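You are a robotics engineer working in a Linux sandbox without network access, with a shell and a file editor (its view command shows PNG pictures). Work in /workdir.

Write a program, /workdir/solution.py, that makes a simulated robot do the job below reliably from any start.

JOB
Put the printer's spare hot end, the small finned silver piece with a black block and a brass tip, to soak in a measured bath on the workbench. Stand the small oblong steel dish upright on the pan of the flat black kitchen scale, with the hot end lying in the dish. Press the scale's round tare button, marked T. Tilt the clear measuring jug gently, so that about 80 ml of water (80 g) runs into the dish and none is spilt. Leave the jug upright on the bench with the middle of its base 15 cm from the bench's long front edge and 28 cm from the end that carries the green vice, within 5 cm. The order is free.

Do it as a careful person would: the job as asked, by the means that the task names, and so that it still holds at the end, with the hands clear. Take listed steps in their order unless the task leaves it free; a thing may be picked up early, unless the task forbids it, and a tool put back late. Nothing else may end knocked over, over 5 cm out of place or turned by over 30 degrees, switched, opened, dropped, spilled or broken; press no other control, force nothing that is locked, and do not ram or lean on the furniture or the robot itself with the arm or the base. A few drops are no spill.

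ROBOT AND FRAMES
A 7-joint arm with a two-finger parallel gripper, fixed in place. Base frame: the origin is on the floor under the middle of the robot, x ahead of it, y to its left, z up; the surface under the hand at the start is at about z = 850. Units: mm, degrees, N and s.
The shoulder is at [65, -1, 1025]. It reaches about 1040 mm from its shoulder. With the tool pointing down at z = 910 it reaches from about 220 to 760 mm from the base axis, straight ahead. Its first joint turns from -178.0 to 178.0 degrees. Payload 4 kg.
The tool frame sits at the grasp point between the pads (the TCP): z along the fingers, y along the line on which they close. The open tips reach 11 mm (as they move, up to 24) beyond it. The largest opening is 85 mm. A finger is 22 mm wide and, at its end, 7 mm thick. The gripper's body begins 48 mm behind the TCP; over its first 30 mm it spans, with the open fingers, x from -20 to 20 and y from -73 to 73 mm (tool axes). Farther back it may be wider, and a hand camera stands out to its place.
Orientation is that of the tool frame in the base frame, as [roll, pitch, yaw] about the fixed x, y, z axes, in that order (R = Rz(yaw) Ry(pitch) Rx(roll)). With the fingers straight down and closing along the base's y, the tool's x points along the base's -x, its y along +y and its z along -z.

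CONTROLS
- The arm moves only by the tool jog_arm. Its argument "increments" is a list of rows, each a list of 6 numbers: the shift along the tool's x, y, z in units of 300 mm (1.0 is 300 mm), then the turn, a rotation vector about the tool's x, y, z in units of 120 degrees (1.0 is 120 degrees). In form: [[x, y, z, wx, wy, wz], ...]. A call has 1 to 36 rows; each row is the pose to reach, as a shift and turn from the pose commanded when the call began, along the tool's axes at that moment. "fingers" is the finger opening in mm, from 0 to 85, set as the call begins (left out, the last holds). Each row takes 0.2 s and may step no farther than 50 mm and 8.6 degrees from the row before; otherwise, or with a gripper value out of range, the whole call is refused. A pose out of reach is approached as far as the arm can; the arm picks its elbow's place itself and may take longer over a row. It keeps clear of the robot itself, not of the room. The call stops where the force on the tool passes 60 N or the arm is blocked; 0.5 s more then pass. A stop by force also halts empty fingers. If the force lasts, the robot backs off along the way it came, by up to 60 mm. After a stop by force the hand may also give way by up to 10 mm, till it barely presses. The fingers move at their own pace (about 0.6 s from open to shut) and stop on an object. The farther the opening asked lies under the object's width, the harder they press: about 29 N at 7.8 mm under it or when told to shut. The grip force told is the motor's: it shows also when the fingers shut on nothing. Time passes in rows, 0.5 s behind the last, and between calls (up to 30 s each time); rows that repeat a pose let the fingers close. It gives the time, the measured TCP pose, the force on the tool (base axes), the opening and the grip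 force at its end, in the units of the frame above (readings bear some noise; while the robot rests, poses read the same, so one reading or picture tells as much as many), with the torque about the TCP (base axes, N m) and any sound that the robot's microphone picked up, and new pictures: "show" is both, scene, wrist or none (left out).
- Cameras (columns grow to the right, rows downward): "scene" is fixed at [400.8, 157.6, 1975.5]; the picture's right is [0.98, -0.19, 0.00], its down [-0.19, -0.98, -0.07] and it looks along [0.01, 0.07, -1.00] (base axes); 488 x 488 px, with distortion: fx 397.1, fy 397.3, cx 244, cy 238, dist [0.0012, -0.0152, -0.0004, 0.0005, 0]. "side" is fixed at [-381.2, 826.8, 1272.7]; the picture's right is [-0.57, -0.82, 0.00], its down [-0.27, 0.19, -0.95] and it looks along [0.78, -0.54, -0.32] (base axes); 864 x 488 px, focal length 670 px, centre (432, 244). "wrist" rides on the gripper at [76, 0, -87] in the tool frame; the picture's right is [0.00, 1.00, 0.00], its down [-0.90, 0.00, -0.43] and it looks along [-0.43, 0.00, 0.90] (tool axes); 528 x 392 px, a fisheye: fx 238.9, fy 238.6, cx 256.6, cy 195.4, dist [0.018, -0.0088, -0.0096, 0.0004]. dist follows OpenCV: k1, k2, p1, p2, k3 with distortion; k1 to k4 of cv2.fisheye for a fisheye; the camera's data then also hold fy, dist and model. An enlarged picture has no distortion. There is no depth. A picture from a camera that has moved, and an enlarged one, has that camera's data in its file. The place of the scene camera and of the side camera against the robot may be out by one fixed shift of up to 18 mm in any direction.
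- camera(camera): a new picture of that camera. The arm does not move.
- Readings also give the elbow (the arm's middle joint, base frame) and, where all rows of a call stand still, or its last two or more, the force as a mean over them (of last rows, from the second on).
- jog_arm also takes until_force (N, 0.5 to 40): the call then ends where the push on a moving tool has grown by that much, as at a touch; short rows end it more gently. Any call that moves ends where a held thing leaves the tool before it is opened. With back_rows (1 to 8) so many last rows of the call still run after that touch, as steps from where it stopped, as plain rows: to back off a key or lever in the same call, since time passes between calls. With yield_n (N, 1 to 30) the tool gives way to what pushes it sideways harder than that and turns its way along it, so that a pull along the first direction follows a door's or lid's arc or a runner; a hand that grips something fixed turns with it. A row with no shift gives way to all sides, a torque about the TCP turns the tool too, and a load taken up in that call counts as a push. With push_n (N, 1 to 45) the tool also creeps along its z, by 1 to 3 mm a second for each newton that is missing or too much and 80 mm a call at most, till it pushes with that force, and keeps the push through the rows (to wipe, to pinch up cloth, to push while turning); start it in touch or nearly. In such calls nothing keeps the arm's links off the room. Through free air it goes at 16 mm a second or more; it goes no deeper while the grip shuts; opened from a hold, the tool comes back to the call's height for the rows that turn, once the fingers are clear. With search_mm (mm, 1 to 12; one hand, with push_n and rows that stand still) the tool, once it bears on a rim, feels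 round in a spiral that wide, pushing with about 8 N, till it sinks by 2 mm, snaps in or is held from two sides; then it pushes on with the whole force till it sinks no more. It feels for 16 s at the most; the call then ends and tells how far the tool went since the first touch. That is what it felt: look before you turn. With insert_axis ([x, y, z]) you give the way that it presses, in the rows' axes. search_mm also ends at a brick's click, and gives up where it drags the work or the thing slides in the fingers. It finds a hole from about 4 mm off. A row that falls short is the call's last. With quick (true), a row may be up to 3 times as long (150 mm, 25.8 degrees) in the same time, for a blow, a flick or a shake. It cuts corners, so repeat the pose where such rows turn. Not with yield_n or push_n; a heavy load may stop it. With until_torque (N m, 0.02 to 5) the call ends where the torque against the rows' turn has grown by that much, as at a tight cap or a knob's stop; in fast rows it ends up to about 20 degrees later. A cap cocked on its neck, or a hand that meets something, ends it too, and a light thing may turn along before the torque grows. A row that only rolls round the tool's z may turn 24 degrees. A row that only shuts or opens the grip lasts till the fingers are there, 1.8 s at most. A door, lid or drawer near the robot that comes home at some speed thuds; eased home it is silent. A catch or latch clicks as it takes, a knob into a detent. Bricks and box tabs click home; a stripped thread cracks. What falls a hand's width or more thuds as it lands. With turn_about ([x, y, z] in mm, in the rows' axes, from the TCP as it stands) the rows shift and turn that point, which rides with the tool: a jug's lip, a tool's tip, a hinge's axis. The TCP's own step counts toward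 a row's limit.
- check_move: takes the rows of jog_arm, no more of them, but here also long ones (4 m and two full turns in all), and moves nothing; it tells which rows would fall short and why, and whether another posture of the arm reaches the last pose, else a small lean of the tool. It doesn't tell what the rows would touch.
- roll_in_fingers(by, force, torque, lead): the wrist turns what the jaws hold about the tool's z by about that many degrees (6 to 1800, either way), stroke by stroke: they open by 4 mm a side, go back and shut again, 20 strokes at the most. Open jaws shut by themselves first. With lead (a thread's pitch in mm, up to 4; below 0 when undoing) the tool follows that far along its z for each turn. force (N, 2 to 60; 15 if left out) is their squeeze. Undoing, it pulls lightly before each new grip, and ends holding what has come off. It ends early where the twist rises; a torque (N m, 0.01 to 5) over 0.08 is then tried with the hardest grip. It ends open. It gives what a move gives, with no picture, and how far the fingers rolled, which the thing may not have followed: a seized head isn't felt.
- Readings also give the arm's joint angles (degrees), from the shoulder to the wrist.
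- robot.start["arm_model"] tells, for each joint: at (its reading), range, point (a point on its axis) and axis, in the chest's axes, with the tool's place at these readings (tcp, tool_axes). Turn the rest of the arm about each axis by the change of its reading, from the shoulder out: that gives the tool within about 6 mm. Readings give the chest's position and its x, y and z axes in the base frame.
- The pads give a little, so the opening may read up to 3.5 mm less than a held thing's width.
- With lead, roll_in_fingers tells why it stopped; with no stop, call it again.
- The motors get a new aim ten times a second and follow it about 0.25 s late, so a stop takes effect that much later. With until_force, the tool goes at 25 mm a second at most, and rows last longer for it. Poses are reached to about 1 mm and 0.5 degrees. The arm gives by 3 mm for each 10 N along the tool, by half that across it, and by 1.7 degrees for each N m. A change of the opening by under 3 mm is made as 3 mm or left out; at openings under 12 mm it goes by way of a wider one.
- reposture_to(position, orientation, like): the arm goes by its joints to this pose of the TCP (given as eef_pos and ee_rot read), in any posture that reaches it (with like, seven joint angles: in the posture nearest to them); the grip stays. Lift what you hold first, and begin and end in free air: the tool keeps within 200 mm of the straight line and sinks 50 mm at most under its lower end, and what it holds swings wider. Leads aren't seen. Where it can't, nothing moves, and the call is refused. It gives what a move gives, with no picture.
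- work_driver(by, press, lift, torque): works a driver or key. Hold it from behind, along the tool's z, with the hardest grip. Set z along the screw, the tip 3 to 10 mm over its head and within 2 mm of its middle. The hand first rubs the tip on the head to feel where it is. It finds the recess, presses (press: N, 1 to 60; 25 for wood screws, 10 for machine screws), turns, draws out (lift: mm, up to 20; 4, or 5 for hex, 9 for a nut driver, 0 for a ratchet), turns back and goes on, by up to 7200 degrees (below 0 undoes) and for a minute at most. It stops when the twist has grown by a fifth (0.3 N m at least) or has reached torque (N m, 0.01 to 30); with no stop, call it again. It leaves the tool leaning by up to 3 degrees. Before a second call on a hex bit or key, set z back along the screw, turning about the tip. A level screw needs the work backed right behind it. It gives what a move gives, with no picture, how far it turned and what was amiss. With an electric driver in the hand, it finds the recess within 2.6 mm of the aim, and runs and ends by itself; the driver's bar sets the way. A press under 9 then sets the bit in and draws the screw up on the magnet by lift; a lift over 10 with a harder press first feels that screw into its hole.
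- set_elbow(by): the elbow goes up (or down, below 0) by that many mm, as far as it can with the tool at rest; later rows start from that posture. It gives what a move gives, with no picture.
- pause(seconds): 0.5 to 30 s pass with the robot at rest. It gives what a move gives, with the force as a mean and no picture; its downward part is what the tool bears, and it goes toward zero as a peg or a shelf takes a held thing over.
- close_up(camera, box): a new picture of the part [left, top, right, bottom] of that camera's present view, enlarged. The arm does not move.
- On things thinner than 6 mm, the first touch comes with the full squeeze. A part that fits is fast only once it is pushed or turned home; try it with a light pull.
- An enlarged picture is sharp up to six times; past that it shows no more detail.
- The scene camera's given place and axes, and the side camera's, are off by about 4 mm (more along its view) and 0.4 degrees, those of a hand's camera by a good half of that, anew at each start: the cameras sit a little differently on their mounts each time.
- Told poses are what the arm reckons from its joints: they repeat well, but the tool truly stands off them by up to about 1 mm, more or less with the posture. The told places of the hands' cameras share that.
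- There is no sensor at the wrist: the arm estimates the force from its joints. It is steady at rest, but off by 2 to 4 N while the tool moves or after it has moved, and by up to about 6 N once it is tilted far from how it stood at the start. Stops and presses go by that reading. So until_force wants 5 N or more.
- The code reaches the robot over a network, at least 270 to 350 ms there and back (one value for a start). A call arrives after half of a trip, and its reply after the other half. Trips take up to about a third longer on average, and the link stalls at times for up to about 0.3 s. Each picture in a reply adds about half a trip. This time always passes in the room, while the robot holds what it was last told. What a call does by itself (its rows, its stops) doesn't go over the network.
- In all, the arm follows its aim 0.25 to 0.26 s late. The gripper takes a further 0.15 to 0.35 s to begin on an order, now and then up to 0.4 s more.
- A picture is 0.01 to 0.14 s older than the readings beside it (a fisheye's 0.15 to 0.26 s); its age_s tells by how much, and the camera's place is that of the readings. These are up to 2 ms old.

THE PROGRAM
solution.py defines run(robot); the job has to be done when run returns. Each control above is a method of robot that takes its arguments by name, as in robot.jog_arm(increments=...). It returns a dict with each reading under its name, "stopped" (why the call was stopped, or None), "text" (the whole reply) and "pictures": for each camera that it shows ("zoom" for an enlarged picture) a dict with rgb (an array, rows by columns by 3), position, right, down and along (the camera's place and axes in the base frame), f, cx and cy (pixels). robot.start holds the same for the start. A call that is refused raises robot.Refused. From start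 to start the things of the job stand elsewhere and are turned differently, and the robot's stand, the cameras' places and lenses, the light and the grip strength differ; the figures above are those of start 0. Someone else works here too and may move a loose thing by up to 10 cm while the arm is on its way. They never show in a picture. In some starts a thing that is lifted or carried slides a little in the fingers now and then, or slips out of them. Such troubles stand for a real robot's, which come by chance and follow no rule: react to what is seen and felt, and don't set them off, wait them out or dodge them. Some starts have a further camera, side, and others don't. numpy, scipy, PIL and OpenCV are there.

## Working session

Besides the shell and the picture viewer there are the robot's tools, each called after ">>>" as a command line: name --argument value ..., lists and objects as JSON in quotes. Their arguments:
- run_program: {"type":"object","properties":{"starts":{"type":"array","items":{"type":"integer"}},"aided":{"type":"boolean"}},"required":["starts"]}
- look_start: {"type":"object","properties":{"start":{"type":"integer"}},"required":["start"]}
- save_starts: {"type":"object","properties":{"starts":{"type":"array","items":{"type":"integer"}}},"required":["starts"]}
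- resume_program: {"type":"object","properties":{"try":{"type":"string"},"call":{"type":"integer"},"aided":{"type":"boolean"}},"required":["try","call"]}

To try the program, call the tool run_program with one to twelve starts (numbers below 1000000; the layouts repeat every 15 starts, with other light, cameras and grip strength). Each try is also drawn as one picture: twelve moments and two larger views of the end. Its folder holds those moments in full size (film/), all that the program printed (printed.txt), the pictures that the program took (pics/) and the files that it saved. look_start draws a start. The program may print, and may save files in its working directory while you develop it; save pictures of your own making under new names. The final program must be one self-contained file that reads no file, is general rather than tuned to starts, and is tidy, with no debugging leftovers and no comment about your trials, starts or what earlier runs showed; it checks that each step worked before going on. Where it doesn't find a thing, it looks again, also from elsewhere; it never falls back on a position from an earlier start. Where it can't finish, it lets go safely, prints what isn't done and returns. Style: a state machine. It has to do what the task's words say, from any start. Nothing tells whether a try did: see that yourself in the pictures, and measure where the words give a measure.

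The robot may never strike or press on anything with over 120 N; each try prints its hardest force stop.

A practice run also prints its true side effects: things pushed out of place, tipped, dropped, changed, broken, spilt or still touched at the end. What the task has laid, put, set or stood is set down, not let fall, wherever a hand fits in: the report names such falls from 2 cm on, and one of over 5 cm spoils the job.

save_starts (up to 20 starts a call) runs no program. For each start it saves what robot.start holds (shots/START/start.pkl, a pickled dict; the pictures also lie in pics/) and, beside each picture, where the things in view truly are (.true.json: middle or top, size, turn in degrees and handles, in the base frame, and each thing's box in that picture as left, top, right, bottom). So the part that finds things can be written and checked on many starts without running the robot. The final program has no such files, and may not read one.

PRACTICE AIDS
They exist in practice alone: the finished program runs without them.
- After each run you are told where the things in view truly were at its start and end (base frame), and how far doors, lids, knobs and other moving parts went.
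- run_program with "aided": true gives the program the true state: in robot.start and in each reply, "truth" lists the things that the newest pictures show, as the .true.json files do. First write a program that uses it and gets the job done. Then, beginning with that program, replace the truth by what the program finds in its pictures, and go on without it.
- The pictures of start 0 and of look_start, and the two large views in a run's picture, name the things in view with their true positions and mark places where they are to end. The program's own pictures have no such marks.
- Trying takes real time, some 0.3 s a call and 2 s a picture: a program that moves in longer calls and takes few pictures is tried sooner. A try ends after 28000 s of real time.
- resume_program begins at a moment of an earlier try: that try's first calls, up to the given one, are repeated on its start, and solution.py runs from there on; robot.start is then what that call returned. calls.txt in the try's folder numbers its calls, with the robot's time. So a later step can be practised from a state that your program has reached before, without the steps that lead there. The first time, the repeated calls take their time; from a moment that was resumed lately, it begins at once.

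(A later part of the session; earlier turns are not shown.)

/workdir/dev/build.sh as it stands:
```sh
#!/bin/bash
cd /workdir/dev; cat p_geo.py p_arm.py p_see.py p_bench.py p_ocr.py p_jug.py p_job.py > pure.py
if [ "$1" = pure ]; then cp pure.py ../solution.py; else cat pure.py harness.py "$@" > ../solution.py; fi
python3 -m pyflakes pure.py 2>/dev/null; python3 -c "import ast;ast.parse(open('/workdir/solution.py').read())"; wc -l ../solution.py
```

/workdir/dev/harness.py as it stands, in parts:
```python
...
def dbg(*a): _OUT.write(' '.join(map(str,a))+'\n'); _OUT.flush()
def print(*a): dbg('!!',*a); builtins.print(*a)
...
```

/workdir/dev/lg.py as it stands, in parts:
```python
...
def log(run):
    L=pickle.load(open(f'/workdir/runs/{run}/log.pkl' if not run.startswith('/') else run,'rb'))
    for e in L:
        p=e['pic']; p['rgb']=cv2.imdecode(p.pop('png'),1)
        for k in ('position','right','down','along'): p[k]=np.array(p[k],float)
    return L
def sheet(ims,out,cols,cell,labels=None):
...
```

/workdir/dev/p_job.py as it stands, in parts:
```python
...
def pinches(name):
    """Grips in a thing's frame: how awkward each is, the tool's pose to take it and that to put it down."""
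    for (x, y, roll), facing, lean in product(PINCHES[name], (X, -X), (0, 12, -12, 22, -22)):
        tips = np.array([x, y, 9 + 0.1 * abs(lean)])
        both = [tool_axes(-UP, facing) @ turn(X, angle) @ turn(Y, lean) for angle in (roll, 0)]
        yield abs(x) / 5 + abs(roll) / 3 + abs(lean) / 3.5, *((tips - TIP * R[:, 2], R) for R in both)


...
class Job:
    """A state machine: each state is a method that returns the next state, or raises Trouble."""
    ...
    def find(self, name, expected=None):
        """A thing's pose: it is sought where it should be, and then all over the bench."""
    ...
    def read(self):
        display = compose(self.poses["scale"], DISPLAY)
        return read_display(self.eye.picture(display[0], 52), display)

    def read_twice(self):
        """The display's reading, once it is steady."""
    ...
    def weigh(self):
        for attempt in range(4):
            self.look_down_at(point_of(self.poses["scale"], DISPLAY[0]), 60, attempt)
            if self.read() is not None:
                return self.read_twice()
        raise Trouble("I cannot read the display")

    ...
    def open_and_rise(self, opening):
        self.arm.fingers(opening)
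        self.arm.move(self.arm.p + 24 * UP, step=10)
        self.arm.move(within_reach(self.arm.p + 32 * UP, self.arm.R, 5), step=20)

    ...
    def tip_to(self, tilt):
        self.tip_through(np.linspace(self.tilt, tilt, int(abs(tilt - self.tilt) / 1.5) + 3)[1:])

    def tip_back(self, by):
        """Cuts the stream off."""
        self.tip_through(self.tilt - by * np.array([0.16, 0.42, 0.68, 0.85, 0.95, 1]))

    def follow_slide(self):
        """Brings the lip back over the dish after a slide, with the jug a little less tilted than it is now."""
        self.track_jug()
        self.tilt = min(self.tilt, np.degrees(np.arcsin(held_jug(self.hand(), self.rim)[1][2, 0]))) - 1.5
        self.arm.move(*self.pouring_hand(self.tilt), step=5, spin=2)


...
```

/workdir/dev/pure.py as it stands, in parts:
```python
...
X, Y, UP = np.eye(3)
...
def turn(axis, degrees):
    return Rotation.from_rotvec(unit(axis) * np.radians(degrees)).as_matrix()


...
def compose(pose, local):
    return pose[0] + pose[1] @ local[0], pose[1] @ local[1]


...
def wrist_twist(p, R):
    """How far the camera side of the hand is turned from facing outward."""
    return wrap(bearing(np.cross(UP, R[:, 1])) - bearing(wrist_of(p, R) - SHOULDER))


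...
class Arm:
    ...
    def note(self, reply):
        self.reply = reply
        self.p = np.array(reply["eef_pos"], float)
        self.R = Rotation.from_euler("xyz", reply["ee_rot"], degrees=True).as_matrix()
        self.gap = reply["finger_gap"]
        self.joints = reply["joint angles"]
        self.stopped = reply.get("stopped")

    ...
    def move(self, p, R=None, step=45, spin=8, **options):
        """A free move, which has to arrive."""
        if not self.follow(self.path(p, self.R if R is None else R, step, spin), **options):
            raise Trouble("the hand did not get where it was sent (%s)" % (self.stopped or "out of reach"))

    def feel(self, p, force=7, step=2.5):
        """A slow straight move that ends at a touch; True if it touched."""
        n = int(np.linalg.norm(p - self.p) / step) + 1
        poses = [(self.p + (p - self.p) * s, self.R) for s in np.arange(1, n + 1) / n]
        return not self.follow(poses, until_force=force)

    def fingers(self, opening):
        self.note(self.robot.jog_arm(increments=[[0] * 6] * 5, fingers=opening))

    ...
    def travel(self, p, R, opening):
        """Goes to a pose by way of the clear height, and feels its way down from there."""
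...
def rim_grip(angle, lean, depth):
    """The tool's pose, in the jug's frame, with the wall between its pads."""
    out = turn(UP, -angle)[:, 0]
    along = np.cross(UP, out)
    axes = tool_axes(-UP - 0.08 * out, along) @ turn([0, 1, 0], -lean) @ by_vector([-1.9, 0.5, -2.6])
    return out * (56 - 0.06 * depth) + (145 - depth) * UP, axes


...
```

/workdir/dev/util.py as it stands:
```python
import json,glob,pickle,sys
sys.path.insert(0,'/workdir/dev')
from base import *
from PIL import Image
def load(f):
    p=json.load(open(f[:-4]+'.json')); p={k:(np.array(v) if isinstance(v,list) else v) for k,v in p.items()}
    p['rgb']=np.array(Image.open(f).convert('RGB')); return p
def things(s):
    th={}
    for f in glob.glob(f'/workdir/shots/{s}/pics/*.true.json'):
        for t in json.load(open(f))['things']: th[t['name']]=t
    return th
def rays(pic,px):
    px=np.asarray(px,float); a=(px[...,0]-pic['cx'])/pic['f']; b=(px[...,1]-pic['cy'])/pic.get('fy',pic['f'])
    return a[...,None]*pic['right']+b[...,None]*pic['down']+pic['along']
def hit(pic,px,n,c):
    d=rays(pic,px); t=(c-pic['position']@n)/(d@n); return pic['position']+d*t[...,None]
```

```bash
cd /workdir/dev; cat p_see.py p_bench.py | cut -c1-200; cut -c1-160 p_ocr.py
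```

```text
# ---------------------------------------------------------------- pictures

def ramp(x, zero, one):
    return np.clip((x - zero) / (one - zero), 0, 1)


def tint_of(rgb):
    """Red and blue against green, which does not change with the exposure."""
    rgb = cv2.GaussianBlur(rgb.astype(np.float32), (0, 0), 0.8) + 8
    return np.log(rgb[..., ::2] / rgb[..., 1:2])


def wood_tint(rgb):
    """The commonest warm tint among a picture's brighter pixels."""
    tint = tint_of(rgb)[rgb[..., 1] > np.percentile(rgb[..., 1], 45)]
    counts, reds, blues = np.histogram2d(*tint.T, bins=60, range=[[-0.3, 0.9], [-1.0, 0.2]])
    counts *= ramp(reds[:-1, None] - blues[None, :-1], -0.1, 0.3)
    i, j = np.unravel_index(ndimage.gaussian_filter(counts, 2).argmax(), counts.shape)
    return np.median(tint[np.hypot(*(tint - [reds[i] + 0.01, blues[j] + 0.01]).T) < 0.07], axis=0)


def hand_mask(pic, p, R, gap):
    """1 where a wrist picture shows the room, 0 where it shows the hand or nothing."""
    mask = np.ones(pic["rgb"].shape[:2], np.uint8)
    if pic.get("model") == "fisheye":
        rows, cols = np.indices(mask.shape)
        mask[np.hypot(cols - pic["cx"], rows - pic["cy"]) > 1.06 * pic["f"]] = 0
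    g = gap / 2
    parts = [[(12, g, 23), (12, g + 10, 23), (12, g, -15), (12, g + 10, -15)],
             [(14, g + 3, 8), (14, g + 15, 8), (14, g + 2, -45), (14, g + 19, -45)],
             [(18, g + 3, -30), (18, g + 28, -24), (18, 68, -68), (18, 68, -95), (18, 0, -95)],
             [(30, 0, -56), (30, 45, -56), (30, 45, -85), (30, 0, -85)]]
    share = np.linspace(0, 1, 5)[:, None, None, None]
    for part in parts:
        for side in (1, -1):
            corners = np.array([(x * s, y * side, z) for x, y, z in part for s in (1, -1)])
            points = (corners[:, None] * share + corners * (1 - share)).reshape(-1, 3)
            pixels = np.clip(project(pic, p + points @ R.T), -3000, 3000)
            cv2.fillConvexPoly(mask, cv2.convexHull(pixels.astype(np.int32)), 0)
    return mask


class View:
    """A picture, and for each pixel how much it looks like wood, steel, ink and so on."""

    def __init__(self, pic, tint, seen=None):
        self.pic = pic
        rgb = pic["rgb"].astype(np.float32)
        seen = np.ones(rgb.shape[:2], np.float32) if seen is None else seen.astype(np.float32)
        shade = rgb.mean(axis=2)
        light = shade / np.percentile(shade[seen > 0] if seen.any() else shade, 80).clip(1)
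        colour = tint_of(rgb) - np.float32(tint) + np.float32([0.11, -0.2])     # zero is grey
        warmth, stray = colour @ np.float32([0.48, -0.88]), colour @ np.float32([0.88, 0.48])
        plain = ramp(np.abs(stray), 0.12, 0.06)
        grey = plain * ramp(warmth, 0.2, 0.12) * ramp(warmth, -0.2, -0.1)
        self.layers = {
            "seen": seen,
            "shade": np.log(light + 0.15),
            "wood": plain * ramp(warmth, 0.12, 0.19) * ramp(warmth, 0.6, 0.45) * ramp(light, 0.35, 0.5),
            "grey": grey,
            "not grey": 1 - grey,
            "murky": plain * ramp(warmth, 0.23, 0.18) * ramp(warmth, 0.02, 0.08) * ramp(light, 0.35, 0.5),
            "dark": ramp(light, 0.55, 0.35),
            "light": ramp(light, 0.4, 0.8),
            "red": ramp(stray, -0.03, 0.3),
            "green": ramp(-stray, 0.2, 0.3),
        }

    def sample(self, name, points):
        """A layer at a grid of base-frame points."""
        return cv2.remap(self.layers[name], project(self.pic, points).astype(np.float32), None, cv2.INTER_LINEAR)

    def maps(self, centre, half, step, names, contrast=1):
        """Layers laid onto a level square, 'step' mm to the cell; edges as twice their angle."""
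        fine = int(np.ceil(step * np.clip(self.pic["f"] / (self.pic["position"][2] - centre[2]), 0.5, 2.5)))
        size = 2 * half + 1
        xs = ((np.arange(size * fine) + 0.5) / fine - size / 2) * step
        grid = centre + xs[:, None, None] * np.eye(3)[0] + xs[None, :, None] * np.eye(3)[1]
        pixels = project(self.pic, grid).astype(np.float32)
        out = {name: cv2.remap(self.layers[name], pixels, None, cv2.INTER_LINEAR)
               for name in {"seen", "shade", *names} if name in self.layers}
        seen, shade = cv2.erode(out.pop("seen"), np.ones((5, 5))), cv2.GaussianBlur(out.pop("shade"), (0, 0), 0.7)
        if "edge" in names:
            gx, gy = np.gradient(shade)
            power = gx * gx + gy * gy + contrast ** 2
            out["cos"], out["sin"] = (gx * gx - gy * gy) / power, 2 * gx * gy / power
        if "crest" in names:
            relief = (shade - cv2.GaussianBlur(shade, (0, 0), 2 * fine / step)) / contrast
            out["crest"], out["groove"] = ramp(relief, 0.3, 1.3), ramp(-relief, 0.3, 1.3)
        out = {name: layer * seen for name, layer in out.items()}
        out["hidden"] = 1 - seen
        return {name: cv2.resize(cv2.GaussianBlur(layer, (0, 0), 0.5 * fine + 0.3), (size, size),
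                                 interpolation=cv2.INTER_AREA) for name, layer in out.items()}


# ------------------------------------------------------------------ shapes
# A shape is a list of marks: (layer, weight, height, points). Points are x, y and, on an
# edge, the direction across it.

def outline(points):
    points = np.asarray(points, float)
    along = np.roll(points, -1, axis=0) - np.roll(points, 1, axis=0)
    return np.column_stack([points, np.arctan2(-along[:, 0], along[:, 1])])


def oblong(length, width, radius, count=48):
    """The outline of a rectangle with round corners."""
    angles = np.radians(np.arange(0.5, 360))
    rays = np.column_stack([np.cos(angles), np.sin(angles)])
    dense = np.sign(rays) * [length / 2 - radius, width / 2 - radius] + radius * rays
    dense = np.vstack([dense, dense[:1]])
    way = np.r_[0, np.cumsum(np.linalg.norm(np.diff(dense, axis=0), axis=1))]
    at = np.linspace(0, way[-1], 8 * count, endpoint=False)
    return outline(np.column_stack([np.interp(at, way, dense[:, k]) for k in (0, 1)]))[::8]


def circle(radius, count=36):
    return oblong(2 * radius, 2 * radius, radius, count)


def patch(xs, ys, across=0):
    return np.array([(x, y, np.radians(across)) for x in xs for y in ys], float)


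def jug_rim(angles):
    """Points of the jug's rim, at angles from its handle."""
    every = np.arange(360)
    radii = 59 + 13 * np.exp(-((every - 180) / 17) ** 2)
    return outline(radii[:, None] * np.column_stack([np.cos(np.radians(every)), np.sin(np.radians(every))]))[list(angles)]


def sides(weight, z, points, layer="edge"):
    """An oblong's outline as four marks, so that each side has to be there."""
    side = np.round(points[:, 2] / (np.pi / 2)) % 4
    return [(layer, weight / 4, z, points[side == k]) for k in range(4)]


DISH_FLOOR = patch(range(-45, 46, 15), (-20, 0, 20))
DISH_RIM = oblong(113, 58, 8)
PAN = patch(range(-70, 71, 35), range(-60, 91, 30))
FINS = patch(range(-28, -4, 3), (-7, 0, 7))
GROOVES = patch(range(-29, -8, 4), (-7, -2, 2, 7))
BLOCK = patch((10, 15, 20), (-4, 0, 4))
WATER = np.vstack([circle(46, 14), circle(25, 7)])
HOT_END = [("grey", 1, 21, FINS), ("light", 0.5, 21, FINS), ("dark", 1, 17, BLOCK), ("grey", 0.5, 17, BLOCK)]
BRASS = [("not grey", 0.5, 13, patch((5, 28, 30), (-1, 1)))]
STRIPES = [("groove", 1.5, 21, GROOVES), ("crest", 1.5, 21, GROOVES + [2, 0, 0]), ("edge", 1, 21, GROOVES + [1, 0, 0])]
SCALE = sides(2, 17, oblong(168, 218, 20)) + [
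    ("dark", 0.5, 17, PAN), ("grey", 1, 17, PAN), ("light", 0.3, 17, patch(range(-26, 27, 13), (-94, -78))),
    ("not grey", 1, 17, oblong(195, 245, 30, 24))]
DISH = sides(3, 28, DISH_RIM) + [("grey", 2, 28, DISH_FLOOR), ("light", 0.2, 28, DISH_FLOOR)]
DISH_CORNER = np.array([point for point in oblong(113, 58, 8, 240) if point[0] > 49 and point[1] < -21])
DISH_FRONT = [("crest", 1, 28, patch(range(first, first + 26, 5), [-29])) for first in (-42, -10, 22)] + [
    ("crest", 1, 28, DISH_CORNER), ("edge", 1, 28, DISH_CORNER), ("dark", 1, 28, patch(range(-45, 60, 10), (-34, -42)))]
JUG = [("edge", 2, 144, jug_rim(range(-140, 141, 7))), ("edge", 0.5, 144, jug_rim(range(155, 180, 3))),
       ("edge", 0.5, 144, jug_rim(range(181, 206, 3))), ("edge", 0.5, 133, patch(range(64, 89, 6), (-11.4, 11.4), 90))]

# name: marks, the least contrast of an edge, and the search's steps in mm and in degrees
SHAPES = {
    "scale, far": (SCALE, 0.04, 5, 6),
    "scale": (SCALE, 0.04, 4, 4),
    "scale, close": (SCALE + sides(1, 17, oblong(61, 25, 1, 28) + [0, -86, 0]), 0.04, 1.2, 1),
    "dish, far": (DISH + [("not grey", 1.5, 14, oblong(140, 85, 20, 24))], 0.05, 3, 6),
    "dish": (DISH + sides(1.5, 28, DISH_RIM, "crest"), 0.05, 2, 4),
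    "dish, close": (DISH + sides(3, 28, DISH_RIM, "crest"), 0.05, 1, 1),
    "dish front": (DISH_FRONT, 0.08, 1.2, 2),
    "hot end, far": (HOT_END + [("edge", 0.3, 21, FINS)] + sides(3, 11, oblong(80, 44, 12, 28) - [3, 0, 0], "wood"),
                     0.06, 2, 12),
    "hot end": (HOT_END + BRASS + [("edge", 1.5, 21, part) for part in np.split(FINS, 3)], 0.08, 2, 10),
    "hot end, close": (HOT_END + BRASS + STRIPES, 0.08, 0.7, 2),
    "jug, far": ([("edge", 1, 75, circle(54)), ("murky", 2, 75, WATER), ("not grey", 1, 75, circle(70, 24))], 0.015, 4, 360),
    "jug": (JUG, 0.01, 2, 3),
    "jug, close": (JUG, 0.01, 0.8, 1),
}


def match(view, shape, centre, reach, yaw=0, swing=180, count=1):
    """The best places for a shape that stands within 'reach' of 'centre': (score, place, yaw)."""
    marks, contrast, step, spin = SHAPES[shape]
    n, yaws = int(reach / step), yaw + np.arange(-swing, swing + 0.1, spin)
    margin = int(max(np.hypot(*points[:, :2].T).max() for *_, points in marks) / step) + 2
    maps = {z: view.maps(centre + z * UP, n + margin, step, {m[0] for m in marks if m[2] == z}, contrast)
            for z in {m[2] for m in marks}}
    scores = np.zeros((len(yaws), 2 * n + 1, 2 * n + 1), np.float32)
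    for score, yaw in zip(scores, yaws):
        for layer, weight, z, points in marks:
            total, hidden = np.zeros_like(score), np.zeros_like(score)
            cells = margin + np.round(points[:, :2] @ turn(UP, yaw)[:2, :2].T / step).astype(int)
            for (i, j), angle in zip(cells, 2 * (points[:, 2] + np.radians(yaw))):
                parts = {"cos": np.cos(angle), "sin": np.sin(angle)} if layer == "edge" else {layer: 1}
                for part, share in parts.items():
                    total += float(share) * maps[z][part][i:i + 2 * n + 1, j:j + 2 * n + 1]
                hidden += maps[z]["hidden"][i:i + 2 * n + 1, j:j + 2 * n + 1]
            score += weight * np.log(np.maximum(total + 0.12 * hidden, 0) / (len(points) - 0.6 * hidden) + 0.05)
    best, found = np.exp(scores.max(axis=0) / sum(m[1] for m in marks)), []
    for _ in range(count):
        i, j = np.unravel_index(best.argmax(), best.shape)
        found.append((float(best[i, j]), centre + step * np.array([i - n, j - n, 0]), yaws[scores[:, i, j].argmax()]))
        rows, cols = np.indices(best.shape)
        best[np.hypot(rows - i, cols - j) * step < 30] = 0
    return found


def locate(view, shape, centre, reach, yaw=0, swing=180):
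    """A rough search, and close ones round its best places that allow for the camera's height: (score, place, yaw)."""
    _, _, step, spin = SHAPES[shape]
    fits = [match(view, shape + ", close", place + rise * UP, 3 * step, heading, 1.5 * spin)[0]
            for _, place, heading in match(view, shape, centre, reach, yaw, swing, count=3) for rise in (-4, 0, 4)]
    score, place, yaw = max(fits, key=lambda fit: fit[0])
    return score, at_height(place, centre[2]), yaw


# --------------------------------------------------------------- the bench

CELL, CELLS = 5, 240


def bench_map(views):
    """Which cells of the bench's plane the views show, and which of them as wood or as green paint."""
    maps = [view.maps(BENCH_Z * UP, CELLS, CELL, {"wood", "green"}) for view in views]
    seen = sum(1 - m["hidden"] for m in maps)
    return seen > 0.6, *(largest_patch(sum(m[name] for m in maps) > 0.5 * seen + 0.03) for name in ("wood", "green"))


def largest_patch(mask):
    labels, count = ndimage.label(ndimage.binary_opening(mask, iterations=2))
    return labels == 1 + np.bincount(labels.ravel(), minlength=2)[1:].argmax()


def cell_places(mask):
    return np.column_stack([(np.argwhere(mask) - CELLS) * CELL, np.full(mask.sum(), BENCH_Z)])


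def front_edge(views):
    """The straight edge of the wood that faces the robot: the direction into the bench, and the distance."""
    seen, wood, _ = bench_map(views)
    border = cell_places(wood & ~ndimage.binary_erosion(wood) & ndimage.binary_erosion(seen, iterations=4))
    wood, depths, lines = cell_places(wood), np.r_[-2000, 50:700:CELL], []
    for angle in np.arange(0, 360, 0.5):
        inward = turn(UP, angle)[:, 0]
        on_line = np.convolve(np.histogram(border @ inward, depths[1:])[0], [1, 2, 1], "same") / 2
        in_front = np.cumsum(np.histogram(wood @ inward + 15, depths)[0])[:-1]
        merit = on_line - 0.02 * in_front
        lines.append((merit.max(), angle, depths[1 + merit.argmax()]))
    length, angle, depth = max(lines)
    if length * CELL < 200:
        raise Trouble("I do not see the bench's front edge")
    return turn(UP, angle)[:, 0], depth


def vice_corner(views, inward, depth):
    """The bench's front corner at the vice, and the direction of the front edge towards it."""
    seen, wood, vice = bench_map(views)
    if vice.sum() * CELL ** 2 < 8000:
        raise Trouble("I do not see the vice")
    wood, vice = cell_places(wood), cell_places(vice).mean(axis=0)
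    along = np.cross(inward, UP) * np.sign((vice - wood.mean(axis=0)) @ np.cross(inward, UP))
    wood = wood[(np.abs((wood - vice) @ along) < 250) & (np.abs(wood @ inward - depth - 40) < 90)]
    if len(wood) > 500:
        corner = (np.percentile(wood @ along, 99) + CELL) * along + (np.percentile(wood @ inward, 1) - CELL) * inward
        beyond = corner + np.outer([30, 30, -40, -120], along) + np.outer([30, 100, -25, -25], inward)
        if seen[tuple((np.round(beyond[:, :2] / CELL).astype(int) + CELLS).clip(0, 2 * CELLS).T)].all():
            return at_height(corner, BENCH_Z), along
    raise Trouble("I do not see the bench's corner at the vice")


# ------------------------------------------------------------- the display

def plane_view(pic, pose, half_x, half_y, scale):
    """The picture laid onto the x-y plane of a pose, 'scale' pixels to the mm, y upward."""
    origin, axes = pose
    xs = (np.arange(int(2 * half_x * scale)) + 0.5) / scale - half_x
    ys = half_y - (np.arange(int(2 * half_y * scale)) + 0.5) / scale
    px = project(pic, origin + xs[None, :, None] * axes[:, 0] + ys[:, None, None] * axes[:, 1])
    return cv2.remap(pic["rgb"], px.astype(np.float32), None, cv2.INTER_LINEAR)


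# The display's letters, 12 x 15 mm: one hexadecimal number for each row of dots.
LETTERS = {
    "0": "0f0 3f8 39c 70e 70e 70e 70e 70e 70e 70e 70e 30c 39c 1f8 0f0",
    "1": "070 1f0 3f0 370 070 070 070 070 070 070 070 070 070 3fe 3fe",
    "2": "1f8 3fc 79c 70e 00e 01c 01c 038 0f0 1e0 3c0 780 7fc 7fe 7fe",
    "3": "1f0 3fc 79e 70e 00e 01c 078 0f8 03c 00e 00e 70e 79e 3fc 0f0",
    "4": "03c 03c 07c 0fc 0dc 19c 39c 31c 61c 61c fff 7fe 01c 01c 018",
    "5": "3fc 3fe 380 300 700 778 7fc 79e 00e 00e 00e 70e 79e 3fc 0f0",
    "6": "0f8 1fc 39c 700 700 730 7fc 7be 70e 70e 70e 70e 3dc 1fc 0f0",
    "7": "7fe 7fe 7fe 00c 01c 018 038 070 070 0e0 0e0 0e0 0c0 1c0 1c0",
    "8": "1f8 3fc 79e 70e 70e 30c 1f8 1f8 38e 70e 70e 70e 70e 3fc 0f8",
    "9": "1f0 3fc 79c 70e 70e 70e 70e 79e 3fe 0ce 00e 30c 79c 3f8 1f0",
    "g": "3e6 39e 70e 70e 70e 70e 70e 70e 71e 3fe 1ee 00e 30e 39c 1f8",
}


def letter_image(rows):
    dots = np.float32([[int(bit) for bit in format(int(row, 16), "012b")] for row in rows.split()])
    return cv2.GaussianBlur(np.kron(np.pad(1 - dots, 1, constant_values=1), np.ones((2, 2), np.float32)), (0, 0), 1.3)


LETTER_IMAGES = {letter: letter_image(rows) for letter, rows in LETTERS.items()}


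def read_display(pic, pose):
    """The grams shown by the display near this pose, or None if it is unreadable."""
    view = plane_view(pic, pose, 56, 30, 4)[..., 1].astype(np.float32)
    grey = cv2.GaussianBlur(cv2.resize(view, None, fx=0.5, fy=0.5, interpolation=cv2.INTER_AREA), (0, 0), 0.7)
    grey[::2] += 1      # a perfectly even patch would match anything
    fits = {letter: cv2.matchTemplate(grey, image, cv2.TM_CCOEFF_NORMED) for letter, image in LETTER_IMAGES.items()}
    _, best, _, (col, row) = cv2.minMaxLoc(fits["g"][10:-2, 64:])
    if best < 0.72:
        return None
    col, row = col + 64, row + 10
    ink, paper = np.percentile(grey[row:row + 34, col:col + 28], [5, 95])
    digits, left, top = "", col - 36, row - 8
    while len(digits) < 3:
        if left < 3:
            return None
        darkest, brightest = np.percentile(grey[top + 5:top + 30, left + 14:left + 23], [3, 97])
        if digits and brightest - darkest < 0.3 * (paper - ink) and darkest > (ink + paper) / 2:
            break
        near = np.array([fits[d][top - 2:top + 3, left - 3:left + 4] for d in "0123456789"])
        second, first = np.sort(near.max(axis=(1, 2)))[-2:]
        if first < 0.75 or first - second < 0.025:
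            return None
        digit, _, shift = np.unravel_index(near.argmax(), near.shape)
        digits, left = str(digit) + digits, left + shift - 3 - 23
    return int(digits)
```

```bash
cd /workdir/runs; for d in 020_start8 021_start0 021_start1 021_start2 021_start3 021_start20 021_start22 021_start25 021_start28; do echo "$d"; grep -E "read #|== pour|== set_jug" $d/out.txt | awk '/== pour/{printf " |P| "; f=1; next} /== set_jug/{if(f)printf " |J| "; next} f{printf "%s@%s(%s) ", $3,$5,$7}'; echo; done; ls 021_start3; cat 021_start3/printed.txt
```

```text
020_start8
 |P| 0@22.0(238.7) 0@22.0(241.7) 0@23.3(243.5) 0@24.6(245.4) 0@25.9(247.2) 0@27.2(249.1) 0@28.5(250.9) 0@29.8(252.7) 0@31.1(255.2) 0@32.4(257.0) 0@33.7(258.9) 0@35.0(260.8) 0@31.4(265.1) 0@32.7(266.9) 0@34.0(268.8) 0@35.3(270.5) 0@36.6(272.3) 0@37.9(274.1) 0@39.2(275.9) 4@40.5(277.7) 14@41.4(279.5) 30@42.3(282.1) 42@43.0(284.8) 53@43.7(286.7) 64@43.9(288.5) 71@43.9(290.4) 77@43.9(292.2) 79@34.4(294.8) 79@34.4(297.2)  |J| 79@None(344.6) 79@None(344.6) 79@None(347.4) 
021_start0
 |P| 0@22.0(268.8) 0@22.0(271.6) 0@23.3(273.2) 0@24.6(274.9) 0@25.9(276.7) 0@27.2(278.6) 0@28.5(280.3) 0@29.8(282.0) 0@31.1(283.7) 0@32.4(285.4) 0@33.7(287.2) 0@35.0(288.9) 0@36.3(290.6) 0@37.6(292.2) 0@38.9(294.0) 0@40.2(295.7) 3@41.5(297.4) 14@42.4(299.1) 24@43.3(300.8) 37@44.2(302.5) 44@44.6(304.1) 64@45.2(305.8) 72@35.7(308.3) 72@35.7(310.6)  |P| 72@39.7(312.9) 72@39.7(315.1) 72@40.1(316.8) 72@40.4(318.5) 72@40.7(320.2) 72@41.1(321.9) 72@41.4(323.6) 72@41.8(325.3) 72@42.1(327.0) 72@42.4(328.8) 72@42.8(330.5) 72@43.1(332.2) 72@43.5(333.9) 72@43.8(335.6) 73@44.1(337.3) 75@44.4(339.0) 77@44.6(340.7) 78@35.1(343.2) 78@35.1(345.4)  |J| None@None(391.5) 78@None(394.1) 78@None(394.1) 78@None(397.0) 
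021_start1
 |P| 0@22.0(296.1) 0@22.0(298.8) 0@23.3(300.5) 0@24.6(302.3) 0@25.9(303.9) 0@27.2(305.6) 0@28.5(307.2) 0@29.8(308.8) 0@31.1(310.6) 0@32.4(312.3) 0@33.7(313.9) 0@30.5(317.9) 0@31.8(319.6) 0@33.1(321.2) 0@34.4(323.1) 5@35.7(324.9) 14@36.6(326.6) 29@37.5(328.9) 41@38.2(330.8) 44@38.7(332.5) 50@39.5(334.1) 61@40.0(335.7) 69@40.0(337.4) 84@30.5(339.9) 84@30.5(342.1)  |J| None@None(387.8) 84@None(391.5) 84@None(391.5) 84@None(394.2) 
021_start2

021_start3
 |P| 0@22.0(314.9) 0@22.0(318.1) 0@23.3(320.1) 0@24.6(322.2) 0@25.9(324.2) 0@27.2(326.2) 0@28.5(328.2) 0@29.8(330.0) 0@31.1(331.9) 0@32.4(333.9) 0@33.7(335.8) 0@35.0(337.7) 2@36.3(339.6) 6@37.2(341.5) 14@38.1(343.4) 25@39.0(345.4) 38@39.9(347.4) 46@40.4(350.1) 54@41.1(352.1) 63@41.5(354.1) 81@41.6(356.1) 84@32.1(358.7) 84@32.1(361.2)  |J| None@None(408.2) 84@None(410.4) 84@None(410.4) 84@None(413.6) 
021_start20
 |P| 0@22.0(345.0) 0@22.0(347.9) 0@23.3(349.8) 0@24.6(351.6) 0@25.9(353.4) 0@27.2(355.1) 0@28.5(357.0) 0@29.8(359.0) 0@31.1(360.9) 0@32.4(362.5) 0@33.7(364.4) 0@35.0(366.3) 0@36.3(368.2) 0@37.6(369.9) 0@38.9(371.9) 0@40.2(373.6) 0@41.5(375.6) 0@42.8(377.6) 2@44.1(379.3) 9@45.0(381.1) 19@45.9(383.0) 32@46.8(384.7) 41@47.4(386.4) 51@47.9(388.2) 60@48.2(390.0) 68@48.4(391.7) 74@48.4(393.5) 77@38.9(396.1) 92@38.9(398.4) 92@38.9(400.7)  |J| None@None(445.7) 92@None(447.7) 92@None(447.7) 92@None(450.7) 
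021_start22
 |P| 0@22.0(391.3) 0@22.0(394.3) 0@23.3(396.3) 0@24.6(398.9) 0@25.9(400.8) 0@27.2(402.6) 0@28.5(404.4) 0@29.8(406.3) 0@31.1(408.2) 0@32.4(410.0) 0@33.7(411.8) 0@35.0(413.7) 0@36.3(415.6) 0@37.6(417.4) 0@38.9(419.2) 0@40.2(421.1) 0@41.5(423.7) 0@42.8(425.5) 0@44.1(427.3) 0@45.4(429.1) 6@46.7(431.1) 17@47.6(432.9) 31@48.5(434.8) 47@49.1(436.7) 49@49.2(438.6) 58@50.0(440.4) 68@50.2(442.2) 86@40.7(444.9) 86@40.7(447.4)  |J| None@None(496.6) 86@None(498.9) 86@None(498.9) 86@None(501.9) 
021_start25
 |P| 0@22.0(369.0) 0@22.0(372.1) 0@23.3(373.9) 0@24.6(375.8) 0@25.9(377.6) 0@27.2(379.3) 0@28.5(381.0) 0@29.8(382.9) 0@31.1(384.8) 0@32.4(386.8) 0@33.7(388.7) 0@35.0(390.4) 0@36.3(392.3) 0@37.6(394.1) 0@38.9(395.9) 0@40.2(397.8) 0@36.6(401.9) 0@37.9(403.6) 0@39.2(405.5) 0@40.5(407.3) 0@41.8(409.1) 0@43.1(410.9) 4@44.4(412.7) 13@45.3(414.6) 32@46.2(417.1) 42@46.8(418.9) 45@47.3(420.7) 54@48.1(422.4) 69@48.4(424.9) 74@38.9(427.6) 74@38.9(430.0)  |P| 73@42.9(432.4) 73@42.9(434.8) 73@43.2(436.8) 73@43.5(438.6) 73@43.8(440.4) 73@44.2(442.5) 73@44.5(444.3) 73@44.8(446.1) 73@45.1(448.0) 73@45.4(449.7) 73@45.7(451.4) 73@46.1(453.2) 73@46.4(455.0) 73@46.7(456.9) 73@47.0(458.6) 86@47.3(460.7) 87@37.8(463.4) 87@37.8(465.9)  |J| None@None(515.1) 87@None(517.0) 87@None(517.0) 87@None(520.0) 
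021_start28
 |P| 0@22.0(316.3) 0@22.0(319.4) 0@23.3(321.2) 0@24.6(323.9) 0@25.9(325.7) 0@27.2(327.5) 0@28.5(329.6) 0@22.5(334.3) 0@23.8(336.2) 0@25.1(338.4) 0@26.4(340.4) 0@27.7(342.2) 0@29.0(344.1) 0@30.3(346.1) 0@31.6(348.0) 0@32.9(349.9) 0@34.2(351.8) 0@35.5(353.7) 0@36.8(355.5) 0@38.1(357.5) 0@39.4(359.5) 0@40.7(361.4) 0@42.0(363.2) 0@43.3(365.1) 5@44.6(367.1) 15@45.5(368.9) 28@46.4(370.7) 43@47.1(372.7) 49@47.4(374.5) 63@48.0(377.4) 70@48.1(379.2) 75@48.1(381.2) 77@38.6(383.8) 77@38.6(386.3)  |J| None@None(433.4) 77@None(435.5) 77@None(435.5) 77@None(438.6) 
calls.txt
film
film.png
log.pkl
out.txt
pics
printed.txt
solution.py
The job is done.
```

```bash
cd /workdir/dev; cat > e16.py <<'EOF'

# experiment A: partial pour, then lift the hot end out and weigh
GRAMS,ENOUGH=60,54
_fh=Job.fetch_hot_end; _ta=Job.tare; _cj=Job.check_jug
def fetch_hot_end(self):
    dbg('WEIGH dish only',self.weigh()); return _fh(self)
def tare(self):
    if not self.pressed: dbg('WEIGH dish+hot end',self.weigh())
    r=_ta(self); self.pressed=True; return r
def check_jug(self):
    dbg('WEIGH after pour',self.weigh())
    self.find('hot end',self.poses['dish'][0])
    p,R=compose(self.poses['hot end'],min(pinches('hot end'),key=lambda w:w[0]+abs(wrist_twist(*compose(self.poses['hot end'],w[1])))/30)[1])
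    self.arm.travel(p+40*UP,R,32); self.arm.feel(p,step=5); self.arm.fingers(0); dbg('gap',self.arm.gap)
    self.arm.move(p+50*UP,step=10); self.arm.note(self.robot.pause(seconds=3))
    dbg('WEIGH without hot end',self.weigh())
    self.arm.travel(p+40*UP,R,0); self.arm.feel(p-5*UP,step=3); self.open_and_rise(28)
    dbg('WEIGH with hot end again',self.weigh())
    self.arm.note(self.robot.pause(seconds=10))
    dbg('WEIGH later',self.weigh())
Job.fetch_hot_end=fetch_hot_end; Job.tare=tare; Job.check_jug=check_jug
EOF
./build.sh e16.py
```

```text
1264 ../solution.py
```

>>> run_program --starts '[20,25]' --aided true

```text
start 20: the program ran to its end; ended at 860 s after 529 calls; force stops 0; side effects: flux brush was pushed out of place; loose bolt was pushed out of place; picture: runs/022_start20/film.png
truly, at the start (base frame, mm): spare hot end middle [501.0, 273.0, 861.0], turned -60.0 degrees; steel dish middle [587.0, 340.0, 864.0], turned -139.0 degrees; kitchen scale tare button middle [171.0, 564.0, 869.0], slid to -0.0 (shut 0.0, open 2.0); measuring jug middle [650.0, 226.0, 922.0], turned -45.0 degrees; workbench top [368.0, 382.0, 850.0], turned -135.0 degrees; kitchen scale pan top [206.0, 677.0, 868.0], turned -45.0 degrees; printed gear middle [636.0, 106.0, 854.0], turned -135.0 degrees; nail brush middle [417.0, 332.0, 867.0], turned -53.0 degrees
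truly, at the end (base frame, mm): spare hot end middle [17.0, 628.0, 861.0], turned -101.0 degrees; steel dish middle [209.0, 684.0, 882.0], turned -45.0 degrees; kitchen scale tare button middle [171.0, 564.0, 869.0], slid to -0.0 (shut 0.0, open 2.0); measuring jug middle [582.0, -36.0, 922.0], turned -48.0 degrees; workbench top [368.0, 382.0, 850.0], turned -135.0 degrees; kitchen scale pan top [206.0, 677.0, 868.0], turned -45.0 degrees; small bolt middle [237.0, 527.0, 854.0], turned -5.0 degrees; small bolt middle [226.0, 490.0, 854.0], turned -115.0 degrees; blue wire end middle [280.0, 570.0, 851.0], turned -120.0 degrees; kitchen scale middle [193.0, 664.0, 859.0], turned -45.0 degrees; green circuit board middle [311.0, 502.0, 858.0], turned -135.0 degrees; half printed block middle [350.0, 591.0, 858.0], turned -108.0 degrees; hot plate dial middle [353.0, 658.0, 880.0], turned to 0.0 degrees (shut 0.0, open 220.0); cordless soldering iron middle [509.0, 594.0, 1029.0], turned -135.0 degrees; blue circuit board middle [364.0, 449.0, 858.0], turned -125.0 degrees; paste dabber middle [97.0, 738.0, 875.0], turned -115.0 degrees
truly, parts that move: kitchen scale tare button slides from 0 (shut) to 2 (open) mm: -0 at the start, -0 to 2 on the way, -0 at the end; bath dial turns from 0 (shut) to 120 (open) degrees: 0 at the start, 0 to 0 on the way, 0 at the end; dryer dial turns from 0 (shut) to 270 (open) degrees: 0 at the start, 0 to 0 on the way, 0 at the end; hot plate dial turns from 0 (shut) to 220 (open) degrees: 0 at the start, 0 to 0 on the way, 0 at the end; soldering dial turns from 0 (shut) to 220 (open) degrees: 0 at the start, 0 to 0 on the way, 0 at the end; sprung charger contact slides from 0 (shut) to 5 (open) mm: -0 at the start, -0 to -0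 on the way, -0 at the end; vice jaw slides from 0 (shut) to 80 (open) mm: -0 at the start, -0 to -0 on the way, -0 at the end
check jug: I cannot read the display
inspect: I cannot read the display
inspect: I cannot read the display
inspect: I cannot read the display
inspect: I cannot read the display
inspect: I cannot read the display
inspect: the hand did not get where it was sent (stopped in row 3: the held thing left the tool; the commanded pose is now the measured one)

start 25: the program ran to its end; ended at 834 s after 484 calls; force stops 0; side effects: board was pushed out of place; board was pushed out of place; flux brush was pushed out of place; hot end is still touched; picture: runs/022_start25/film.png
truly, at the start (base frame, mm): spare hot end middle [527.0, 267.0, 861.0], turned -105.0 degrees; steel dish middle [389.0, 216.0, 864.0], turned -23.0 degrees; kitchen scale tare button middle [171.0, 564.0, 869.0], slid to -0.0 (shut 0.0, open 2.0); measuring jug middle [650.0, 226.0, 922.0], turned -45.0 degrees; workbench top [368.0, 382.0, 850.0], turned -135.0 degrees; kitchen scale pan top [206.0, 677.0, 868.0], turned -45.0 degrees; nail brush middle [417.0, 332.0, 867.0], turned -53.0 degrees; blue circuit board middle [364.0, 449.0, 858.0], turned -125.0 degrees; green circuit board middle [311.0, 502.0, 858.0], turned -135.0 degrees; cordless soldering iron middle [509.0, 594.0, 1029.0], turned -135.0 degrees; green battery cell middle [479.0, 397.0, 859.0], turned -130.0 degrees
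truly, at the end (base frame, mm): spare hot end middle [153.0, 520.0, 1108.0], turned 82.0 degrees; steel dish middle [210.0, 686.0, 882.0], turned 135.0 degrees; kitchen scale tare button middle [171.0, 564.0, 869.0], slid to -0.0 (shut 0.0, open 2.0); measuring jug middle [576.0, -29.0, 922.0], turned -43.0 degrees; workbench top [368.0, 382.0, 850.0], turned -135.0 degrees; kitchen scale pan top [206.0, 677.0, 868.0], turned -45.0 degrees; green circuit board middle [269.0, 560.0, 858.0], turned -132.0 degrees; blue circuit board middle [311.0, 538.0, 858.0], turned -133.0 degrees; kitchen scale middle [193.0, 664.0, 859.0], turned -45.0 degrees; nail brush middle [355.0, 488.0, 867.0], turned -35.0 degrees; half printed block middle [350.0, 591.0, 858.0], turned -108.0 degrees; hot plate dial middle [353.0, 658.0, 880.0], turned to 0.0 degrees (shut 0.0, open 220.0); paste dabber middle [97.0, 738.0, 875.0], turned -115.0 degrees; cordless soldering iron middle [509.0, 594.0, 1029.0], turned -135.0 degrees; solder paste tin middle [404.0, 586.0, 858.0], turned -45.0 degrees; dryer dial middle [123.0, 802.0, 892.0], turned to 0.0 degrees (shut 0.0, open 270.0)
truly, parts that move: kitchen scale tare button slides from 0 (shut) to 2 (open) mm: -0 at the start, -0 to 1.5 on the way, -0 at the end; dryer dial turns from 0 (shut) to 270 (open) degrees: 0 at the start, 0 to 0 on the way, 0 at the end; bath dial turns from 0 (shut) to 120 (open) degrees: 0 at the start, 0 to 0 on the way, 0 at the end; hot plate dial turns from 0 (shut) to 220 (open) degrees: 0 at the start, 0 to 0 on the way, 0 at the end; soldering dial turns from 0 (shut) to 220 (open) degrees: 0 at the start, 0 to 0 on the way, 0 at the end; vice jaw slides from 0 (shut) to 80 (open) mm: -0 at the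 start, -0 to -0 on the way, -0 at the end
lay hot end: the hand did not get where it was sent (stopped in row 6: the held thing left the tool; the commanded pose is now the measured one)
bring jug: I do not see the dish under the jug's lip
check jug: I cannot read the display
inspect: I cannot read the display
inspect: I cannot read the display
inspect: I cannot read the display
inspect: I cannot read the display
inspect: I cannot read the display
inspect: I cannot read the display
inspect: I cannot read the display
inspect: I cannot read the display
inspect: I cannot read the display
inspect: I cannot read the display
inspect: I cannot read the display
inspect: I cannot read the display
Not done: the jug is not standing at its place.
```

```bash
cd /workdir/runs; for d in 022_start20 022_start25; do echo $d; grep -E "WEIGH|^gap|!!" $d/out.txt | head; grep -E "read #|== pour|== set_jug" $d/out.txt | awk '/== pour/{printf " |P| "; f=1; next} /== set_jug/{if(f)printf " |J| "; next} f{printf "%s@%s ", $3,$5}' | cut -c1-900; echo; done; cd ../dev; python3 - <<'EOF'
from lg import *
for r in ('022_start20','022_start25'):
    L=[e for e in log(r) if 'weigh' in e['tag']]
    print([e['tag'][:22] for e in L][:24])
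L=[e for r in ('022_start20','022_start25') for e in [e for e in log(r) if 'weigh' in e['tag']][9:21]]
sheet([e['pic']['rgb'] for e in L],'m0.png',8,160,[e['tag'] for e in L])
EOF
```

```text
022_start20
WEIGH dish only 60
WEIGH dish+hot end 90
WEIGH after pour 67
gap 22.0
!! check jug: I cannot read the display
!! inspect: I cannot read the display
!! inspect: I cannot read the display
!! inspect: I cannot read the display
!! inspect: I cannot read the display
!! inspect: I cannot read the display
 |P| 0@22.0 0@22.0 0@23.3 0@24.6 0@25.9 0@27.2 0@28.5 0@29.8 0@31.1 0@32.4 0@33.7 0@35.0 0@36.3 0@37.6 0@38.9 0@40.2 0@41.5 0@42.8 2@44.1 8@45.0 17@45.9 30@46.6 41@46.8 41@46.8 47@47.4 55@47.5 67@38.0 67@38.0  |J| None@None 67@None 67@None 67@None None@None 67@None 67@None 67@None None@None None@None None@None None@None None@None None@None None@None None@None None@None None@None None@None None@None None@None None@None None@None None@None None@None None@None None@None None@None None@None None@None None@None None@None None@None 39@None 39@None 39@None  |P| 39@22.0 39@22.0 39@22.6 39@23.3 39@23.9 39@24.5 39@25.2 39@25.8 39@26.5 39@27.1 39@27.7 39@28.4 39@29.0 39@29.6 39@30.3 39@30.9 39@31.5 39@32.2 39@32.8 39@33.5 39@34.1 39@34.7 39@35.4 39@36.0 39@36.6 39@37.3 39@37.9 39@38.5 39@39.2 39@39.8 39@40.5 39@41.1 39@41.7 39@42.4 39@43.0 39@43.6 39@44.3 39@44.9 39@45.5 39@46.2 39@46.8 39@47.5 40@

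022_start25
WEIGH dish only 60
WEIGH dish only 60
!! lay hot end: the hand did not get where it was sent (stopped in row 6: the held thing left the tool; the commanded pose is now the measured one)
WEIGH dish only 60
WEIGH dish+hot end 90
!! bring jug: I do not see the dish under the jug's lip
WEIGH after pour 65
gap 22.0
!! check jug: I cannot read the display
!! inspect: I cannot read the display
 |P| 0@22.0 0@22.0 0@23.3 0@24.6 0@25.9 0@27.2 0@28.5 0@29.8 0@31.1 0@32.4 0@33.7 0@26.3 0@27.6 0@28.9 0@30.2 0@31.5 0@32.8 0@34.1 0@35.4 0@36.7 0@34.6 0@35.9 0@37.2 0@38.5 0@39.8 0@41.1 0@42.4 8@43.7 20@44.6 31@45.0 41@45.3 41@45.4 48@46.0 53@46.1 63@36.6 65@36.6 65@36.6  |J| None@None 65@None 65@None 65@None None@None 65@None 65@None 65@None None@None None@None None@None None@None None@None None@None None@None None@None None@None None@None None@None None@None None@None None@None None@None None@None None@None None@None None@None None@None None@None None@None None@None None@None None@None None@None None@None None@None None@None None@None None@None None@None None@None None@None None@None None@None None@None None@None None@None None@None None@None None@None None@None None@None None@None None@None None@None None@None None@None None@None None@None None@None 

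['19 fetch_hot_end/weigh', '20 fetch_hot_end/weigh', '21 fetch_hot_end/weigh', '22 fetch_hot_end/weigh', '30 tare/weigh/read', '31 tare/weigh/read', '32 tare/weigh/read_twi', '33 tare/weigh/read_twi', '37 inspect/weigh/read', '38 inspect/weigh/read', '39 inspect/weigh/read_', '40 inspect/weigh/read_', '77 inspect/weigh/read', '78 inspect/weigh/read', '79 inspect/weigh/read_', '80 inspect/weigh/read_', '81 check_jug/weigh/rea', '82 check_jug/weigh/rea', '83 check_jug/weigh/rea', '84 check_jug/weigh/rea', '86 check_jug/weigh/rea', '87 check_jug/weigh/rea', '88 check_jug/weigh/rea', '89 check_jug/weigh/rea']
['20 fetch_hot_end/weigh', '21 fetch_hot_end/weigh', '22 fetch_hot_end/weigh', '23 fetch_hot_end/weigh', '30 fetch_hot_end/weigh', '31 fetch_hot_end/weigh', '32 fetch_hot_end/weigh', '33 fetch_hot_end/weigh', '39 fetch_hot_end/weigh', '40 fetch_hot_end/weigh', '41 fetch_hot_end/weigh', '42 fetch_hot_end/weigh', '50 tare/weigh/read', '51 tare/weigh/read', '52 tare/weigh/read_twi', '53 tare/weigh/read_twi', '57 inspect/weigh/read', '58 inspect/weigh/read', '59 inspect/weigh/read_', '60 inspect/weigh/read_', '71 inspect/weigh/read', '72 inspect/weigh/read_', '73 inspect/weigh/read_', '121 inspect/weigh/read']
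```

View /workdir/dev/m0.png

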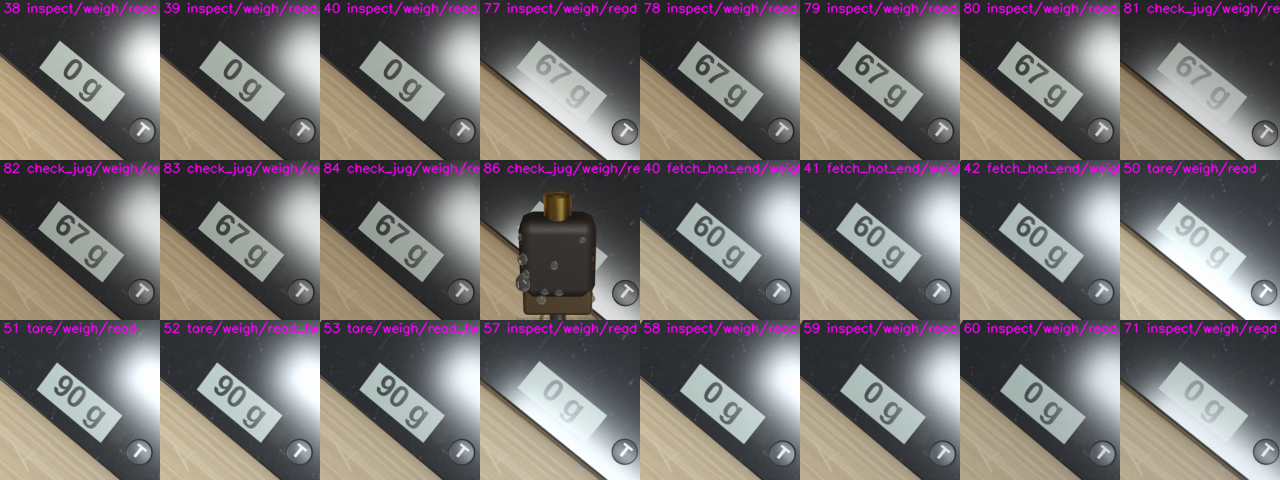

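```bash
cd /workdir/runs/022_start20; grep -nE "== pour|track_jug|== bring" out.txt | head -8; head -3 calls.txt; T=$(grep -m1 "== pour" out.txt | sed 's/.*t=\([0-9]*\).*/\1/'); grep -nE " (${T}|$((T-1))|$((T+1)))\.[0-9]" calls.txt | cut -c1-160; cd ../../dev; python3 - <<'EOF'
from lg import *
L=log('022_start20'); e=[e for e in L if 'pour' in e['tag']][0]
print(e['tag'],e['tint']); 
for k,(p,R) in e['poses'].items(): print(k,p.tolist(),np.degrees(np.arctan2(R[1,0],R[0,0])))
print(e['truth']['spare hot end']); print(e['truth']['steel dish'])
EOF
```

```text
58:== bring_jug t=248 cpu=20 [ 587.1  218.9 1008.5] gap 7.5 q [  9.  40.   6.  64. -35.  84. -65.]
61:    track_jug (array([117. ,  27.5,  19. ]), array([-4., -3.,  4.]), 6.0)
64:    track_jug (array([117. ,  27.5,  19.5]), array([-4., -3.,  4.]), 6.0)
67:    track_jug (array([118. ,  27. ,  19.5]), array([-4., -3.,  4.]), 6.0)
69:== pour t=277 cpu=21 [ 203.4  614.8 1031.9] gap 6.0 q [  79.   37.   -3.   58.   11.   73. -151.]
101:    track_jug (array([120. ,  23. ,   7.5]), array([-4., -3.,  4.]), 5.2)
177:== bring_jug t=531 cpu=29 [ 517.7  -39.3 1008.3] gap 8.1 q [-12.  34.  18.  75. -33.  94. -36.]
180:    track_jug (array([118. ,  28.5,  21. ]), array([-4., -2.,  2.]), 6.4)
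1 0.2 s camera
2 0.7 s camera
3 9.7 s reposture_to
135:135 276.9 s jog_arm
136:136 277.4 s camera
137:137 278.0 s close_up
47 pour/read_twice/read [ 0.11 -0.2 ]
jug [639.5, 237.70000000000002, 850.0] -45.5
scale [190.8, 662.3, 850.0] -45.00000000000001
dish [206.46709747611996, 681.7876962459183, 868.0] -46.0
hot end [199.76709747611997, 684.4876962459183, 872.0] 135.0
{'name': 'spare hot end', 'centre': [202.0, 687.0, 883.0], 'size': [62.0, 22.0, 22.0], 'yaw': 135.0, 'tilt': 0, 'foot_top_z': [872.0, 894.0]}
{'name': 'steel dish', 'centre': [208.0, 683.0, 882.0], 'size': [115.0, 60.0, 28.0], 'yaw': -45.0, 'tilt': 0, 'foot_top_z': [868.0, 896.0]}
```

```bash
cd /workdir/dev; cat > e17.py <<'EOF'

def setup(robot):
    j=Job(robot); _J[0]=j
    j.eye.tint=np.array([.11,-.2]); P=lambda p,a:(np.array(p),turn(UP,a))
    j.poses={'scale':P([190.8,662.3,850.],-45),'dish':P([206.467,681.788,868.],-46)}
    j.rim=np.array([118.,27,19.5]); j.rim_shift=np.array([-4.,-3,4]); j.rim_gap=j.arm.gap; j.grip=rim_grip(*j.rim); j.held='jug'; j.tilt=22
    return j
def run(robot):
    try:
        j=setup(robot); j.tip_to(41)
        def rd():
            if abs(j.arm.gap-j.rim_gap)>.6: j.follow_slide()
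            return j.read()
        g=0; last=0
        for k in range(150):
            j.tip_to(j.tilt+(0.5 if g<2 else 0.12 if g<30 else 0.06)); r=rd(); g=g if r is None else r
            t=_T.get('spare hot end'); dbg('      he',t and (t['centre'],t['yaw'],t['tilt']))
            if g>=100: break
        j.tip_back(9.5); j.read_twice()
    finally: pickle.dump(_LOG,open('log.pkl','wb'))
EOF
./build.sh e17.py
```

```text
1263 ../solution.py
```

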